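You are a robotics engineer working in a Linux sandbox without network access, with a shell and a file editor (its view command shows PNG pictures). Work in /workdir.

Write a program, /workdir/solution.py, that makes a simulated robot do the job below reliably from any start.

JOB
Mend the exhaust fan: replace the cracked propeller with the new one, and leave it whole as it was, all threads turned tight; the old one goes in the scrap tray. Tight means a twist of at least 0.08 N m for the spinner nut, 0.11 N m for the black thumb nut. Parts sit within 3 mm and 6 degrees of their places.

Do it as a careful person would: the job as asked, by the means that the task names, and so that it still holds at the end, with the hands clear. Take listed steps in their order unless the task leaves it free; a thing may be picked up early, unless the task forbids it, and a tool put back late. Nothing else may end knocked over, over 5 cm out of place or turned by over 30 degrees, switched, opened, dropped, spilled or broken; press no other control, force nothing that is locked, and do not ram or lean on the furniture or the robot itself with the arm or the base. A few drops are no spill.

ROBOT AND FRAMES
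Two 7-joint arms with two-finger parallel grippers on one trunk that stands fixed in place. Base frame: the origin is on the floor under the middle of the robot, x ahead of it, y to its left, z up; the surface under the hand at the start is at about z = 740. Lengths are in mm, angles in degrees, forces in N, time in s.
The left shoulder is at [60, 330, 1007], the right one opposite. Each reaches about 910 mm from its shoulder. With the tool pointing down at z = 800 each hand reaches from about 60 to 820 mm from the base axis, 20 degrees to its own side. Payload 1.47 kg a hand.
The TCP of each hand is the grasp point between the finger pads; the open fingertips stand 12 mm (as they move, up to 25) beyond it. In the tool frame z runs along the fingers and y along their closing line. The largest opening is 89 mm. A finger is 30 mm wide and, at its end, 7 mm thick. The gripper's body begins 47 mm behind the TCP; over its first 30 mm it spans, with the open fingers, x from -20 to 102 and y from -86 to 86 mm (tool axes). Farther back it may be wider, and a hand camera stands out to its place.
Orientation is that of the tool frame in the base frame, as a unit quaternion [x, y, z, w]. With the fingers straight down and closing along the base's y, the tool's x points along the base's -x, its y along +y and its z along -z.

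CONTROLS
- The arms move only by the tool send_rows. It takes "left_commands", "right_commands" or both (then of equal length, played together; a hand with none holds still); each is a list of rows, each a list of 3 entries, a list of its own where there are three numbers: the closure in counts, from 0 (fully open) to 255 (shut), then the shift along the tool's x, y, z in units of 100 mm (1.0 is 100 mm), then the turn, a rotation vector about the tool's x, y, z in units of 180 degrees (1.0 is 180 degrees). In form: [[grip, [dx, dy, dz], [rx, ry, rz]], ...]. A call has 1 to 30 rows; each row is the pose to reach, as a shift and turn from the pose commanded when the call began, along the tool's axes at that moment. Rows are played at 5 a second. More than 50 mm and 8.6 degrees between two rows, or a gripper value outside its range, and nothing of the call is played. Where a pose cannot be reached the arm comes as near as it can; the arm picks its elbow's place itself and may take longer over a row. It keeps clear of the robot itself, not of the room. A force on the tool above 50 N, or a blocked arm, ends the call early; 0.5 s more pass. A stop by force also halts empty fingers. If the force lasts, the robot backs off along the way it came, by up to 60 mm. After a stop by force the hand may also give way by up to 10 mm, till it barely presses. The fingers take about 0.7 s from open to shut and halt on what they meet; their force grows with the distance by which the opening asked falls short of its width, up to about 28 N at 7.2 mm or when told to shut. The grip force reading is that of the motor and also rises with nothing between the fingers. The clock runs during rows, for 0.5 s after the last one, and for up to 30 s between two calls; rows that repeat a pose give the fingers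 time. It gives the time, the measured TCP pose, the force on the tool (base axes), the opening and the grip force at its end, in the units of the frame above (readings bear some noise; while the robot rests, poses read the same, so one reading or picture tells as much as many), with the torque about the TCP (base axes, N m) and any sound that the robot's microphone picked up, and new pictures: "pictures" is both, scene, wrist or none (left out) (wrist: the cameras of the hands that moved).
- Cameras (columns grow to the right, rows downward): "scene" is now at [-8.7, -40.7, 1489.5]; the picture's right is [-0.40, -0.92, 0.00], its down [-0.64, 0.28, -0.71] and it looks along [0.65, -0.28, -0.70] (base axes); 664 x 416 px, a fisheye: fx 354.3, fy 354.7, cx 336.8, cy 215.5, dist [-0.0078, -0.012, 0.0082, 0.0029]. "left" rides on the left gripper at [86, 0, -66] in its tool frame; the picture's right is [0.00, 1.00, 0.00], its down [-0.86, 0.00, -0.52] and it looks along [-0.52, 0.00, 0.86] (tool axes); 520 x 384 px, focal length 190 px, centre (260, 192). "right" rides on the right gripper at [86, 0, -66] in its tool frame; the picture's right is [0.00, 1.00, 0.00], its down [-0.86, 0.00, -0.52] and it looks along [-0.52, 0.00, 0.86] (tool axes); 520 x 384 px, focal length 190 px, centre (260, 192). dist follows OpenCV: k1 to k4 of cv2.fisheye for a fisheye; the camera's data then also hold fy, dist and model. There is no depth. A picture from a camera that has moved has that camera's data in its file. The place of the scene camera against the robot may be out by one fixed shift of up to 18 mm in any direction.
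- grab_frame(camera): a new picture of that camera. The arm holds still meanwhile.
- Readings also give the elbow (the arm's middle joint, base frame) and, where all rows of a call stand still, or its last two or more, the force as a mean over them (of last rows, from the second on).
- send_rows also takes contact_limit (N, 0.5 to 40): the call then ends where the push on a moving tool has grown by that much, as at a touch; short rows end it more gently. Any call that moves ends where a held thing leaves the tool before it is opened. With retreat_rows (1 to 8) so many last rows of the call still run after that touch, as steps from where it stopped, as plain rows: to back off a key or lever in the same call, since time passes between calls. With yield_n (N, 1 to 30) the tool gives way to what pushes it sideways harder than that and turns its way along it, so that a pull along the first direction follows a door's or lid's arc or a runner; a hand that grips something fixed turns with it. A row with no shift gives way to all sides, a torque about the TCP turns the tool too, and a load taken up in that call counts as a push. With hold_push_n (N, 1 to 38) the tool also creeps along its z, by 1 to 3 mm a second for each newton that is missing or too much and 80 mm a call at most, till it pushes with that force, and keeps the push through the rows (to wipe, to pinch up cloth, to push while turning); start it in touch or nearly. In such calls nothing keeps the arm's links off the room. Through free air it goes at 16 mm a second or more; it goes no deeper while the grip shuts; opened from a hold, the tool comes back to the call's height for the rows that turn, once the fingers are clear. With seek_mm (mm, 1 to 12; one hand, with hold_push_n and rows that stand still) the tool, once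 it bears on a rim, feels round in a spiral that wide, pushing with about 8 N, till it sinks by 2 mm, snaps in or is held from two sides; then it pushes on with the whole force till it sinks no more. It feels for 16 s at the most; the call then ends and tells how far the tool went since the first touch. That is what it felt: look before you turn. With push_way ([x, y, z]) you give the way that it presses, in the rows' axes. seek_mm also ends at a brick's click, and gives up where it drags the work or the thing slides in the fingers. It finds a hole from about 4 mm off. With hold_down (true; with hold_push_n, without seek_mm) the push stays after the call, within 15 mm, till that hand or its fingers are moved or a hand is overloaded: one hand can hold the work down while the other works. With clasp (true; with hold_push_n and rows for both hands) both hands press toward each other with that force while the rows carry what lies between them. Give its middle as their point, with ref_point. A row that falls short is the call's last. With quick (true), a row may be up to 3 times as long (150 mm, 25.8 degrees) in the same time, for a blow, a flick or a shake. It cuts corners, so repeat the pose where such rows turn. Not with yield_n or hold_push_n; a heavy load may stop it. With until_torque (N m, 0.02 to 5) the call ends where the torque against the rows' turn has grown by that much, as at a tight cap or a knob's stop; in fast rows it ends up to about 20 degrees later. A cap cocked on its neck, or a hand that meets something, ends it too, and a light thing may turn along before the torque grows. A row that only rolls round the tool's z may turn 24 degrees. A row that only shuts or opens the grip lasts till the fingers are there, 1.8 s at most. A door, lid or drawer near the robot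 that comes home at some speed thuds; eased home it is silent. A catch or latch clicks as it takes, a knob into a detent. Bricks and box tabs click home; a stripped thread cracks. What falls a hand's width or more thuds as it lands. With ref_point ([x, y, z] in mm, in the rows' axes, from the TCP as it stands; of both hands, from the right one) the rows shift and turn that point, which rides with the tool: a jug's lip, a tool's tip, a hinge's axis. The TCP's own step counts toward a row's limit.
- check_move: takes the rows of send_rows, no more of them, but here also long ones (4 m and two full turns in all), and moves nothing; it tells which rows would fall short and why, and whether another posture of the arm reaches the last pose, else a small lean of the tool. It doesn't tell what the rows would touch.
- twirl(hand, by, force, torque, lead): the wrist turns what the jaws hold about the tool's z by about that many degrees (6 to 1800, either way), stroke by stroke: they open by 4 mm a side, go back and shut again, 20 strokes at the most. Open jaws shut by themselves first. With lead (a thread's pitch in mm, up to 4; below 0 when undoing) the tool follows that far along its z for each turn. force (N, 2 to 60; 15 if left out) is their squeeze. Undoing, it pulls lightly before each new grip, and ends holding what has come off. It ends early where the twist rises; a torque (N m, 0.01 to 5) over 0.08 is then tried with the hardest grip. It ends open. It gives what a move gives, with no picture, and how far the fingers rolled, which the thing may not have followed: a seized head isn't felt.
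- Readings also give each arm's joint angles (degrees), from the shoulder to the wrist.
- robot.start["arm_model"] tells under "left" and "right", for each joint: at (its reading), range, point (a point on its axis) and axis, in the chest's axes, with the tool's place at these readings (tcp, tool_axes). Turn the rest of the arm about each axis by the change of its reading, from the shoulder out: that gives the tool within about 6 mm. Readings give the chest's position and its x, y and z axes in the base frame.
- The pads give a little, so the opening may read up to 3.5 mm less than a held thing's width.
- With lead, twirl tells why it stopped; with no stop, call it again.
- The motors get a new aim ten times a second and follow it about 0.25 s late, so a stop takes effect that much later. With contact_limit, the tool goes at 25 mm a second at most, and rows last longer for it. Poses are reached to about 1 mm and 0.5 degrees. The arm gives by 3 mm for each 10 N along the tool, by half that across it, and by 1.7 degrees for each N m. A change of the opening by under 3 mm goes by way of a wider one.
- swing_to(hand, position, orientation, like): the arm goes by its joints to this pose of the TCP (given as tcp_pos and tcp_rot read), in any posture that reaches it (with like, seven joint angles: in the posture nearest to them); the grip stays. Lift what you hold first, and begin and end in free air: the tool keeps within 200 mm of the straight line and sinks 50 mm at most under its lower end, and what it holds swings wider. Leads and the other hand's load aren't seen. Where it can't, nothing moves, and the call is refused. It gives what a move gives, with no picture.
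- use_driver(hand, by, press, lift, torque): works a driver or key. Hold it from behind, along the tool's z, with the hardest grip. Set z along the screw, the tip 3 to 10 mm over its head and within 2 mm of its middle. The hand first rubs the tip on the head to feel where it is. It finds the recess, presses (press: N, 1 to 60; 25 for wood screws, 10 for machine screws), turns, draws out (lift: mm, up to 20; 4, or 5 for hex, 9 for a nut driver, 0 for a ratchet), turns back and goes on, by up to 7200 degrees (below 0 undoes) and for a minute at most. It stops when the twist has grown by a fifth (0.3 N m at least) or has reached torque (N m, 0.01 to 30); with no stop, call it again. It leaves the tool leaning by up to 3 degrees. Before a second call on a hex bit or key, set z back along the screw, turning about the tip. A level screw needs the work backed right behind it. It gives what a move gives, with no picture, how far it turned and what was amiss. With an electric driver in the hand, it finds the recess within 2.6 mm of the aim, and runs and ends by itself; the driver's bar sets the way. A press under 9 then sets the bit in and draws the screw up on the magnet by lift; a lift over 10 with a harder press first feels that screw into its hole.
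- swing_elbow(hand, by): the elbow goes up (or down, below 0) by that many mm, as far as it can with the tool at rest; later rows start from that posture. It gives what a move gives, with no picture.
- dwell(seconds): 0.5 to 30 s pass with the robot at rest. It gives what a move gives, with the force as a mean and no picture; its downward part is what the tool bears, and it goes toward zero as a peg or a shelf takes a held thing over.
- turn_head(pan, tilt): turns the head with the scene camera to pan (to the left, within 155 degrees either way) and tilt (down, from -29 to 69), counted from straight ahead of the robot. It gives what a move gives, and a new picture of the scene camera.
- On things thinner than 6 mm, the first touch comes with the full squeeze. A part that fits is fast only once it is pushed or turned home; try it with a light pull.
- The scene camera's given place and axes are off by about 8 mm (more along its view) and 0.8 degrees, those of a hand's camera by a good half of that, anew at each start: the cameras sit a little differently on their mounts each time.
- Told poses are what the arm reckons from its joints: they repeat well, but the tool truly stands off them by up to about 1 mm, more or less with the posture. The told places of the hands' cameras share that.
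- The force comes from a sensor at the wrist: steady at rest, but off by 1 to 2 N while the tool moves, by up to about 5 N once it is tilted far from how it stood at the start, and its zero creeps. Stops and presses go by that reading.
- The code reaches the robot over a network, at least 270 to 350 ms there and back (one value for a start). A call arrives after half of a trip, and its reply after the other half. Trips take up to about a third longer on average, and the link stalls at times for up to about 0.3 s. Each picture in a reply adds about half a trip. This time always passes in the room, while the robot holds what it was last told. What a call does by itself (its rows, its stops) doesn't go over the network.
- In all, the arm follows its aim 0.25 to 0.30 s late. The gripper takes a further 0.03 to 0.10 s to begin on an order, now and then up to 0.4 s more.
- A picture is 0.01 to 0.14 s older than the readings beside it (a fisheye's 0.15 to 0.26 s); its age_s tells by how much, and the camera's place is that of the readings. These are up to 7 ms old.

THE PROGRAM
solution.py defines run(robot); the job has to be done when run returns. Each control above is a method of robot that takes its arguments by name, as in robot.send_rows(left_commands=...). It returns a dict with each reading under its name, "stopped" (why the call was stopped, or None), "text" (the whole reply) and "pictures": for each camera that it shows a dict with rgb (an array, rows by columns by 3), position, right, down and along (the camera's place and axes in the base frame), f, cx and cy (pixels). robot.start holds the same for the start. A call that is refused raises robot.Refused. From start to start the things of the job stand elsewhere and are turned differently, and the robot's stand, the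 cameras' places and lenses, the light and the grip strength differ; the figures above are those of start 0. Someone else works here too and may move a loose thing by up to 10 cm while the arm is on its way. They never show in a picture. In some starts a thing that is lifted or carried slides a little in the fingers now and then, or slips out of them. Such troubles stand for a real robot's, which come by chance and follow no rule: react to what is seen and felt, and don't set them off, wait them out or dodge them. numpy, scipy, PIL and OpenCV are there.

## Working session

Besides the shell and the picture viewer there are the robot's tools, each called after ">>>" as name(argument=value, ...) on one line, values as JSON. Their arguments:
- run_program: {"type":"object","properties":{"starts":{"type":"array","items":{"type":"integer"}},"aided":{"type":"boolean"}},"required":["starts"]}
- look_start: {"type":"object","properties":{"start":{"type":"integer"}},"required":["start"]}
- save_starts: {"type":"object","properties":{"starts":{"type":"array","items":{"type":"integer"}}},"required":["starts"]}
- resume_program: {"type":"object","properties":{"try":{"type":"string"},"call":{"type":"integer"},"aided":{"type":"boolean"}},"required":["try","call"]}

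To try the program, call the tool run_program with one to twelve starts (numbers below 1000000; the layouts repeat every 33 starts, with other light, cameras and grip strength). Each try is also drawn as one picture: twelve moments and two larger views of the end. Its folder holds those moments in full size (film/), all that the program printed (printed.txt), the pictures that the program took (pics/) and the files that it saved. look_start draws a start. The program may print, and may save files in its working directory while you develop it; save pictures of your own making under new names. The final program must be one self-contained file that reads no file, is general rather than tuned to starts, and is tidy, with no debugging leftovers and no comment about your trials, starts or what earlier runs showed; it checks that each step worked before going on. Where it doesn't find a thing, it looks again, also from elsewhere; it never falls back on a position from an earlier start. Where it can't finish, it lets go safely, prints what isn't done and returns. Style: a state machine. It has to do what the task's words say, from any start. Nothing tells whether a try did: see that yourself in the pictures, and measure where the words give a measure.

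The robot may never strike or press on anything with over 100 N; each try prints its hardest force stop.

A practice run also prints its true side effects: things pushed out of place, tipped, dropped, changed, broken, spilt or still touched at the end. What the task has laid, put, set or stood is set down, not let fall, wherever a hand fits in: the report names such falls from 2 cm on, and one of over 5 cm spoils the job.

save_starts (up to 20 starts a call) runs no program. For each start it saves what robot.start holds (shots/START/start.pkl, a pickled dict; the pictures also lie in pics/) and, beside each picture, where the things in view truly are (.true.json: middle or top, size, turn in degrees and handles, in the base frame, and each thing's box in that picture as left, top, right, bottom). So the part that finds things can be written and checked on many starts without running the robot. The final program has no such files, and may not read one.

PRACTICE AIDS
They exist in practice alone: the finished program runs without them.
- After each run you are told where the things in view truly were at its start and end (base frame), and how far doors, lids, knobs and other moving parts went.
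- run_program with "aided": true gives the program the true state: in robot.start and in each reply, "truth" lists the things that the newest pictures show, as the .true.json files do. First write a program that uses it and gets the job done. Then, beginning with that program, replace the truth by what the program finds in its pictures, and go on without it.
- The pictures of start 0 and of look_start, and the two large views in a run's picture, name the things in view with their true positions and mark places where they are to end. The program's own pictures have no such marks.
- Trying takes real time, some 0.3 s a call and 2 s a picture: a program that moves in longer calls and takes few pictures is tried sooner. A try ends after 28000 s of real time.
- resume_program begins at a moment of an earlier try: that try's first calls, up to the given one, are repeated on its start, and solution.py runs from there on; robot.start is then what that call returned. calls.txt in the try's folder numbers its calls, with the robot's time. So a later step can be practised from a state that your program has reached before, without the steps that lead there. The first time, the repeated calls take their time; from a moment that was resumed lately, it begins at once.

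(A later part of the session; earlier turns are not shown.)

View /workdir/v/scene_a.png

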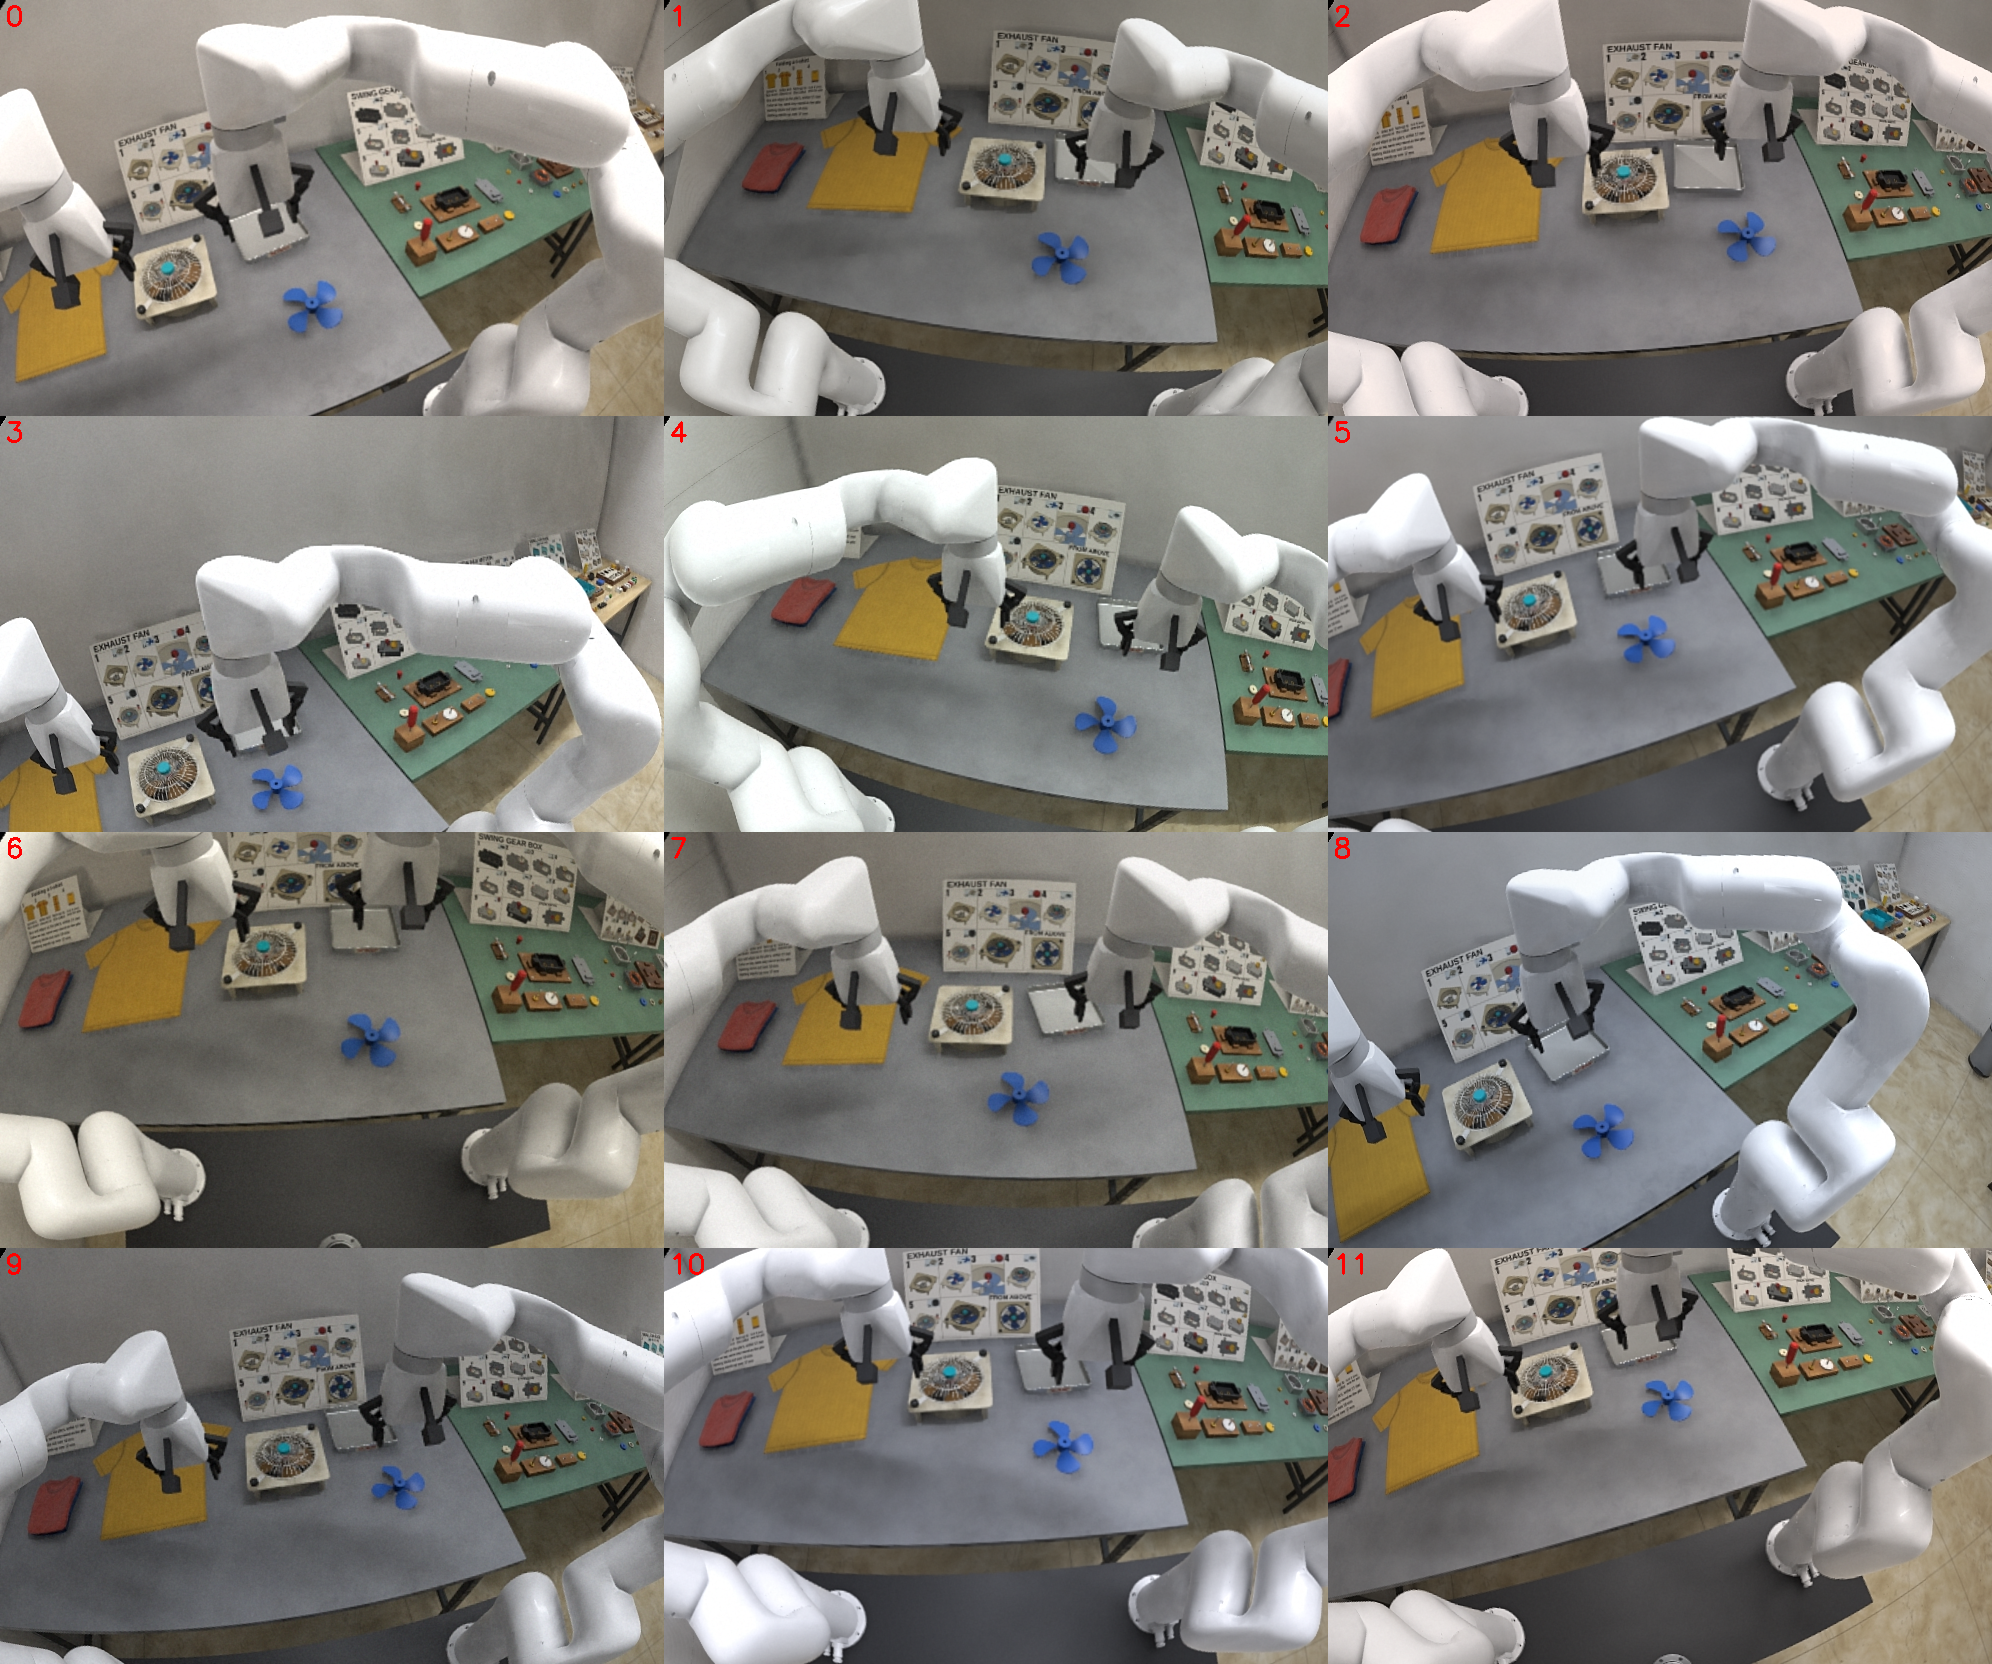

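```bash
cd /workdir; cat > lib0.py <<'E'
import numpy as np, cv2, math
from scipy.spatial.transform import Rotation as Rot
DOWN=Rot.from_quat([0,1,0,0])
def down(yaw=0,pitch=0,roll=0):
    return Rot.from_euler('z',yaw,degrees=True)*Rot.from_euler('y',pitch,degrees=True)*Rot.from_euler('x',roll,degrees=True)*DOWN
class Bot:
    def __init__(s,robot):
        s.r=robot; s.last=robot.start; s.grip={'left':0,'right':0}
    def pose(s,h):
        return np.array(s.last[h+'_tcp_pos'],float),Rot.from_quat(s.last[h+'_tcp_rot'])
    def upd(s,r):
        s.last=dict(s.last); s.last.update(r); return r
    def move(s,h,p,R=None,grip=None,step=40,astep=8,hold=0,**kw):
        p0,R0=s.pose(h)
        if R is None: R=R0
        if grip is not None: s.grip[h]=grip
        d=R0.inv().apply(np.array(p,float)-p0); rv=(R0.inv()*R).as_rotvec()
        n=max(1,math.ceil(np.linalg.norm(d)/step),math.ceil(np.degrees(np.linalg.norm(rv))/astep))
        if n+hold>30:
            k=(30-hold)/n*0.9
            s.move(h,p0+R0.apply(d*k),R0*Rot.from_rotvec(rv*k),step=step,astep=astep,**kw)
            return s.move(h,p,R,step=step,astep=astep,hold=hold,**kw)
        rows=[[s.grip[h],(d*i/n/100).tolist(),(rv*i/n/np.pi).tolist()] for i in range(1,n+1)]
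        rows+= [rows[-1]]*hold
        r=s.upd(s.r.send_rows(**{h+'_commands':rows},**kw))
        p1,R1=s.pose(h)
        print(f"move {h} t={r['clock']} err={np.round(p1-p,1)} aerr={np.degrees((R1.inv()*R).magnitude()):.2f} F={r[h+'_wrist_force']} T={r[h+'_wrist_torque']} w={r[h+'_gripper_width']} stop={r['stopped']} J={r[h+'_joint angles']}")
        return r
    def look(s,h):
        r=s.r.grab_frame(camera=h); return r
E
cat > ex1.py <<'E'
def run(robot):
    b=Bot(robot)
    T={t['name']:t for t in robot.start['truth']}
    print(robot.start['truth'])
    c=np.array(T['exhaust fan']['centre'])
    b.move('right',[380,-330,1050],down())
    r=b.move('left',[c[0]-20,c[1],1000],down(),pictures='wrist'); print(r['text'])
    r=b.look('left'); print(r.keys()); print(r['text'])
    b.move('left',[c[0]+120,c[1],950],down(0,-35),pictures='wrist')
    b.move('left',[c[0]+190,c[1]+60,920],down(0,-35),pictures='wrist')
    b.move('left',[c[0]+190,c[1]-60,920],down(0,-35),pictures='wrist')
    b.move('left',[c[0],c[1],900],down(),pictures='wrist')
    b.move('left',[c[0],c[1],860],down(),pictures='wrist')
    b.move('left',[c[0]-86,c[1]+86,860],down(),pictures='wrist')
    b.move('left',[c[0]-86,c[1]+86,835],down(),pictures='wrist')
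    b.move('left',[c[0]-170,c[1]+86,835],down(),pictures='wrist')
    b.move('left',[c[0]-170,c[1]+86,790],down(0,-15),pictures='wrist')
    b.move('left',[c[0]-170,c[1],790],down(0,-15),pictures='wrist')
    b.move('left',[c[0]-170,c[1]+186,1000],down())
    p=np.array(T['new propeller']['centre'])
    b.move('right',[p[0],p[1],850],down(),pictures='wrist')
    b.move('right',[p[0],p[1],790],down(),pictures='wrist')
    b.move('right',[p[0]+50,p[1],790],down(0,20),pictures='wrist')
    b.move('right',[p[0]+50,p[1],900],down())
    r=robot.turn_head(pan=10,tilt=42)
E
cat lib0.py ex1.py > solution.py
```

```text
(no output)
```

>>> run_program(starts=[0], aided=true)

```text
start 0: the program ran to its end; ended at 37 s after 19 calls; force stops 0; side effects: none; picture: runs/003_start0/film.png
truly, at the start (base frame, mm): new propeller middle [419.0, -167.0, 753.0], turned -67.0 degrees; small wire guard middle [600.0, 140.0, 817.0], turned -90.0 degrees; spinner nut middle [600.0, 140.0, 801.0], turned -90.0 degrees; black thumb nut middle [514.0, 226.0, 810.0], turned -90.0 degrees; black thumb nut middle [686.0, 54.0, 810.0], turned -90.0 degrees; cracked propeller middle [600.0, 140.0, 780.0], turned -90.0 degrees; scrap top [703.0, -138.0, 744.0], turned -84.0 degrees; exhaust fan middle [600.0, 140.0, 776.0], turned -90.0 degrees
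truly, at the end (base frame, mm): new propeller middle [419.0, -167.0, 753.0], turned -67.0 degrees; small wire guard middle [600.0, 140.0, 817.0], turned -90.0 degrees; spinner nut middle [600.0, 140.0, 801.0], turned -90.0 degrees; black thumb nut middle [514.0, 226.0, 810.0], turned -90.0 degrees; black thumb nut middle [686.0, 54.0, 810.0], turned -90.0 degrees; cracked propeller middle [600.0, 140.0, 780.0], turned -90.0 degrees; scrap top [703.0, -138.0, 744.0], turned -84.0 degrees; scrap tray middle [703.0, -138.0, 752.0], turned -84.0 degrees; red cross screwdriver middle [450.0, -484.0, 811.0], turned -90.0 degrees; exhaust fan middle [600.0, 140.0, 776.0], turned -90.0 degrees; tool block middle [450.0, -485.0, 763.0], turned -90.0 degrees; worm gear middle [540.0, -540.0, 745.0], turned -92.0 degrees; yellow t-shirt middle [686.0, 550.0, 742.0], its own corners (two of the hem, then the upper outer ends) [[443.0, 700.0, 742.0], [467.0, 368.0, 742.0], [818.0, 307.0, 743.0], [783.0, 810.0, 743.0]], the middle of its top edge [889.0, 565.0, 742.0], 100% lying open; pinion spindle middle [450.0, -580.0, 779.0], turned -90.0 degrees; worm shaft middle [640.0, -541.0, 759.0], turned -90.0 degrees; shaft rest middle [640.0, -540.0, 750.0], turned -90.0 degrees
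, -360.0]
chest position: [0.0, -0.1, 1007.0]
chest axes: [[1.0, 0.0, 0.0], [0.0, 1.0, 0.0], [0.0, 0.0, 1.0]]
head pan, tilt: [-23.5, 44.7]
dict_keys(['stopped', 'text', 'taken', 'truth', 'pictures'])
taken
move left t=7.8 err=[-0.9 -0.4  0.8] aerr=0.14 F=[-0.5, -0.9, 0.7] T=[0.1, -0.01, 0.06] w=88.8 stop=None J=[45.1, 27.0, -30.8, 102.5, 4.0, 20.8, -162.3]
move left t=10.3 err=[ 1.3 -0.6 -1.8] aerr=0.12 F=[-0.2, -0.6, 0.0] T=[0.06, -0.03, 0.05] w=88.8 stop=None J=[19.4, 36.9, -10.5, 88.5, -3.4, 20.9, -164.3]
move left t=12.8 err=[0.4 2.1 0.6] aerr=0.12 F=[-0.8, -0.8, 0.1] T=[0.09, -0.1, 0.07] w=88.8 stop=None J=[30.0, 43.7, -13.3, 76.4, -8.1, 28.3, -151.0]
move left t=15.8 err=[ 0.3 -0.9 -0.3] aerr=0.26 F=[-0.1, -0.1, 0.0] T=[0.02, -0.02, 0.0] w=88.8 stop=None J=[24.7, 23.1, -6.1, 98.0, 2.8, 58.9, -162.4]
move left t=17.2 err=[-1.2  0.  -0.6] aerr=0.50 F=[-0.1, 0.1, -0.3] T=[-0.01, -0.03, 0.01] w=88.8 stop=None J=[23.9, 26.0, -5.3, 100.5, 3.4, 54.0, -163.0]
move left t=19.3 err=[ 0.2 -0.3  0.8] aerr=0.16 F=[0.2, -0.1, 0.2] T=[0.01, 0.02, -0.01] w=88.8 stop=None J=[20.1, 7.6, -7.2, 126.7, 1.1, 45.8, -167.9]
move left t=20.5 err=[ 0.3  0.2 -0.1] aerr=0.26 F=[0.1, 0.1, -0.2] T=[-0.02, 0.0, 0.0] w=88.8 stop=None J=[19.8, 10.4, -6.9, 127.9, 1.6, 41.9, -168.3]
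move left t=22.2 err=[ 0.3 -0.3 -0.7] aerr=0.58 F=[0.1, 0.0, -0.1] T=[0.0, 0.02, 0.0] w=88.8 stop=None J=[21.1, -3.5, -5.4, 145.5, -0.7, 37.5, -163.3]
move left t=23.7 err=[-1.  -0.2  0.3] aerr=0.52 F=[-0.3, -0.4, 0.3] T=[0.05, 0.0, 0.0] w=88.8 stop=None J=[18.5, -0.2, -4.7, 157.7, -21.9, 9.1, -145.0]
move left t=25.4 err=[ 0.8 -0.3  0.3] aerr=0.31 F=[-0.4, -0.3, 0.1] T=[0.05, -0.05, 0.01] w=88.8 stop=None J=[25.3, 5.0, 0.6, 149.8, -30.8, 13.3, -124.8]
move left t=28.0 err=[-1.5  1.4 -1.5] aerr=0.63 F=[0.2, 0.7, 0.2] T=[-0.05, 0.05, 0.0] w=88.8 stop=None J=[20.4, -22.0, -17.8, 132.4, -6.5, 68.5, -173.7]
move right t=30.3 err=[0.  0.1 0.3] aerr=0.16 F=[0.6, 0.0, -0.2] T=[0.02, 0.07, 0.0] w=88.8 stop=None J=[46.3, -3.8, -21.9, 142.1, -2.3, 41.6, -153.8]
move right t=31.8 err=[ 0.8 -0.4  0. ] aerr=0.00 F=[-0.3, 0.3, -0.3] T=[-0.04, -0.04, 0.0] w=88.8 stop=None J=[45.8, 5.7, -21.1, 144.4, 4.1, 30.4, -158.7]
move right t=33.6 err=[-0.2  0.5  0.6] aerr=0.45 F=[0.3, 0.2, 0.0] T=[-0.04, 0.04, 0.0] w=88.8 stop=None J=[36.4, 24.4, -18.7, 115.6, 15.6, 61.1, -172.1]
move right t=35.2 err=[-0.3 -0.2 -0.3] aerr=0.23 F=[0.0, -0.1, 0.3] T=[0.02, 0.0, 0.0] w=88.8 stop=None J=[41.7, -0.7, -19.9, 129.4, -0.2, 51.5, -158.1]
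```

```bash
cd /workdir; ls runs/003_start0 runs/003_start0/*/; cat runs/003_start0/calls.txt; head -c 5000 runs/003_start0/printed.txt | tail -c 3700
```

```text
runs/003_start0:
calls.txt
film
film.png
pics
printed.txt
solution.py

runs/003_start0/film/:
00_0s.png
01_5s.png
02_5s.png
03_10s.png
04_16s.png
05_22s.png
06_22s.png
07_28s.png
08_34s.png
09_37s.png
10_37s.png
11_37s.png

runs/003_start0/pics/:
000_left.json
000_left.png
000_right.json
000_right.png
000_scene.json
000_scene.png
002_left.json
002_left.png
004_left.json
004_left.png
005_left.json
005_left.png
006_left.json
006_left.png
008_left.json
008_left.png
009_left.json
009_left.png
011_left.json
011_left.png
012_left.json
012_left.png
013_left.json
013_left.png
014_left.json
014_left.png
016_left.json
016_left.png
017_left.json
017_left.png
020_right.json
020_right.png
021_right.json
021_right.png
022_right.json
022_right.png
025_scene.json
025_scene.png
1 2.1 s send_rows
2 5.2 s send_rows
3 5.7 s grab_frame
4 7.8 s send_rows
5 10.3 s send_rows
6 12.8 s send_rows
7 15.8 s send_rows
8 17.2 s send_rows
9 19.3 s send_rows
10 20.5 s send_rows
11 22.2 s send_rows
12 23.7 s send_rows
13 25.4 s send_rows
14 28.0 s send_rows
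15 30.3 s send_rows
16 31.8 s send_rows
17 33.6 s send_rows
18 35.2 s send_rows
19 36.9 s turn_head
e': 'scrap', 'top': [703.0, -138.0, 744.0], 'size': [184.0, 184.0], 'yaw': -84.0}, {'name': 'exhaust fan', 'centre': [600.0, 140.0, 776.0], 'size': [210.0, 210.0, 73.0], 'yaw': -90.0, 'tilt': 0, 'foot_top_z': [740.0, 813.0]}]
move right t=2.1 err=[-0.5  0.1 -0.4] aerr=0.11 F=[-0.5, 0.3, -0.1] T=[-0.04, -0.07, 0.0] w=88.8 stop=None J=[34.8, -35.8, -26.0, 131.6, -14.9, 81.6, -164.6]
move left t=5.2 err=[-0.4  0.2  0.8] aerr=0.00 F=[-0.2, 0.1, -0.2] T=[-0.02, -0.03, 0.0] w=88.8 stop=None J=[43.5, 16.7, -27.4, 92.2, 8.0, 73.0, -165.3]
clock: 5.2
left_tcp_pos: [579.6, 140.2, 1000.8]
left_tcp_rot: [0.0, 1.0, 0.0, 0.0]
left_wrist_force: [-0.2, 0.1, -0.2]
left_wrist_torque: [-0.02, -0.03, 0.0]
left_gripper_width: 88.8
left_grasp_force: 0.0
left_joint angles: [43.5, 16.7, -27.4, 92.2, 8.0, 73.0, -165.3]
left_elbow: [170.0, 259.1, 1274.1]
right_tcp_pos: [379.7, -329.7, 1049.6]
right_tcp_rot: [0.0, 1.0, 0.0, 0.0]
right_wrist_force: [-0.2, -0.2, 0.0]
right_wrist_torque: [0.02, -0.04, 0.0]
right_gripper_width: 88.8
right_grasp_force: 0.0
right_joint angles: [34.8, -35.7, -25.9, 131.6, -14.9, 81.6, -164.4]
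right_elbow: [-35.8, -425.1, 1272.0]
left joints allow a turn about the tool's z of: [10.0, -360.0]
chest position: [0.0, -0.1, 1007.0]
chest axes: [[1.0, 0.0, 0.0], [0.0, 1.0, 0.0], [0.0, 0.0, 1.0]]
head pan, tilt: [-23.5, 44.7]
dict_keys(['stopped', 'text', 'taken', 'truth', 'pictures'])
taken
move left t=7.8 err=[-0.9 -0.4  0.8] aerr=0.14 F=[-0.5, -0.9, 0.7] T=[0.1, -0.01, 0.06] w=88.8 stop=None J=[45.1, 27.0, -30.8, 102.5, 4.0, 20.8, -162.3]
move left t=10.3 err=[ 1.3 -0.6 -1.8] aerr=0.12 F=[-0.2, -0.6, 0.0] T=[0.06, -0.03, 0.05] w=88.8 stop=None J=[19.4, 36.9, -10.5, 88.5, -3.4, 20.9, -164.3]
move left t=12.8 err=[0.4 2.1 0.6] aerr=0.12 F=[-0.8, -0.8, 0.1] T=[0.09, -0.1, 0.07] w=88.8 stop=None J=[30.0, 43.7, -13.3, 76.4, -8.1, 28.3, -151.0]
move left t=15.8 err=[ 0.3 -0.9 -0.3] aerr=0.26 F=[-0.1, -0.1, 0.0] T=[0.02, -0.02, 0.0] w=88.8 stop=None J=[24.7, 23.1, -6.1, 98.0, 2.8, 58.9, -162.4]
move left t=17.2 err=[-1.2  0.  -0.6] aerr=0.50 F=[-0.1, 0.1, -0.3] T=[-0.01, -0.03, 0.01] w=88.8 stop=None J=[23.9, 26.0, -5.3, 100.5, 3.4, 54.0, -163.0]
move left t=19.3 err=[ 0.2 -0.3  0.8] aerr=0.16 F=[0.2, -0.1, 0.2] T=[0.01, 0.02, -0.01] w=88.8 stop=None J=[20.1, 7.6, -7.2, 126.7, 1.1, 45.8, -167.9]
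move left t=20.5 err=[ 0.3  0.2 -0.1] aerr=0.26 F=[0.1, 0.1, -0.2] T=[-0.02, 0.0, 0.0] w=88.8 stop=None J=[19.8, 10.4, -6.9, 127.9, 1.6, 41.9, -168.3]
move left t=22.2 err=[ 0.3 -0.3 -0.7] aerr=0.58 F=[0.1, 0.0, -0.1] T=[0.0, 0.02, 0.0] w=88.8 stop=None J=[21.1, -3.5, -5.4, 145.5, -0.7, 37.5, -163.3]
move left t=23.7 err=[-1.  -0.2  0.3] aerr=0.52 F=[-0.3, -0.4, 0.3] T=[0.05, 0.0, 0.0] w=88.8 stop=None J=[18.5, -0.2, -4.7, 157.7, -21.9, 9.1, -145.0]
move left t=25.4 err=[ 0.8 -0.3  0.3] aerr=0.31 F=[-0.4, -0.3, 0.1] T=[0.05, -0.05, 0.01] w=88.8 stop=None J=[25.3, 5.0, 0.6, 149.8, -30.8, 13.3, -124.8]
move left t=28.0 err=[-1.5  1.4 -1.5] aerr=0.63 F=[0.2, 0.7, 0.2] T=[-0.05, 0.05, 0.0] w=88.8 stop=None J=[20.4, -22.0, -17.8, 132.4, -6.5, 68.5, -173.7]
move right t=30.3 err=[0.  0.1 0.3] aerr=0.16 F=[0.6, 0.0, -0.2] T=[0.02, 0.07, 0.0] w=88.8 stop=None J=[46.3, -3.8, -21.9, 142.1, -2.3, 41.6, -153.8]
move right t=31.8 err=[ 0.8 -0.4  0. ] aerr=0.00 F=[-0.3, 0.3, -0.3] T=[-0.04, -0.04, 0.0] w=88.8 stop=None J=[45.8, 5.7, -21.1, 144.4, 4.1, 30.4, -158.7]
move right t=33.6 err=[-0.2  0.5  0.6] aerr=0.45 F=[0.3, 0.2, 0.0] T=[-0.04, 0.04, 0.0] w=88.8 stop=None J=[36.4, 24.4, -18.7, 115.6, 15.6, 61.1, -172.1]
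move right t=35.2 err=[-0.3 -0.2 -0.3] aerr=0.23 F=[0.0, -0.1, 0.3] T=[0.02, 0.0, 0.0] w=88.8 stop=None J=[41.7, -0.7, -19.9, 129.4, -0.2, 51.5, -158.1]
```

```bash
cd /workdir; cat > mont.py <<'E'
import sys,cv2,numpy as np,glob,os
# usage: mont.py out scale cols rot files...
out,sc,cols,rot=sys.argv[1],float(sys.argv[2]),int(sys.argv[3]),int(sys.argv[4])
ims=[]
for f in sys.argv[5:]:
    crop=None
    if '@' in f:
        f,c=f.split('@'); crop=[int(x) for x in c.split(',')]
    im=cv2.imread(f)
    if crop: im=im[crop[1]:crop[3],crop[0]:crop[2]]
    if rot: im=im[::-1,::-1]
    im=cv2.resize(im,None,fx=sc,fy=sc,interpolation=cv2.INTER_CUBIC if sc>=1 else cv2.INTER_AREA)
    cv2.putText(im,os.path.basename(f)[:-4],(4,16),0,0.55,(0,0,255),2)
    ims.append(im)
H=max(i.shape[0] for i in ims);W=max(i.shape[1] for i in ims)
ims=[np.pad(i,((0,H-i.shape[0]),(0,W-i.shape[1]),(0,0))) for i in ims]
while len(ims)%cols: ims.append(ims[0]*0)
cv2.imwrite(out,np.vstack([np.hstack(ims[i:i+cols]) for i in range(0,len(ims),cols)]))
E
P=runs/003_start0/pics; python3 mont.py v/a.png 1.8 2 1 $P/005_left.png $P/006_left.png $P/008_left.png $P/009_left.png;  python3 mont.py v/b.png 1.8 2 1 $P/011_left.png $P/013_left.png $P/016_left.png $P/017_left.png; python3 mont.py v/c.png 1.8 2 1 $P/020_right.png $P/021_right.png $P/022_right.png $P/014_left.png
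```

```text
(no output)
```

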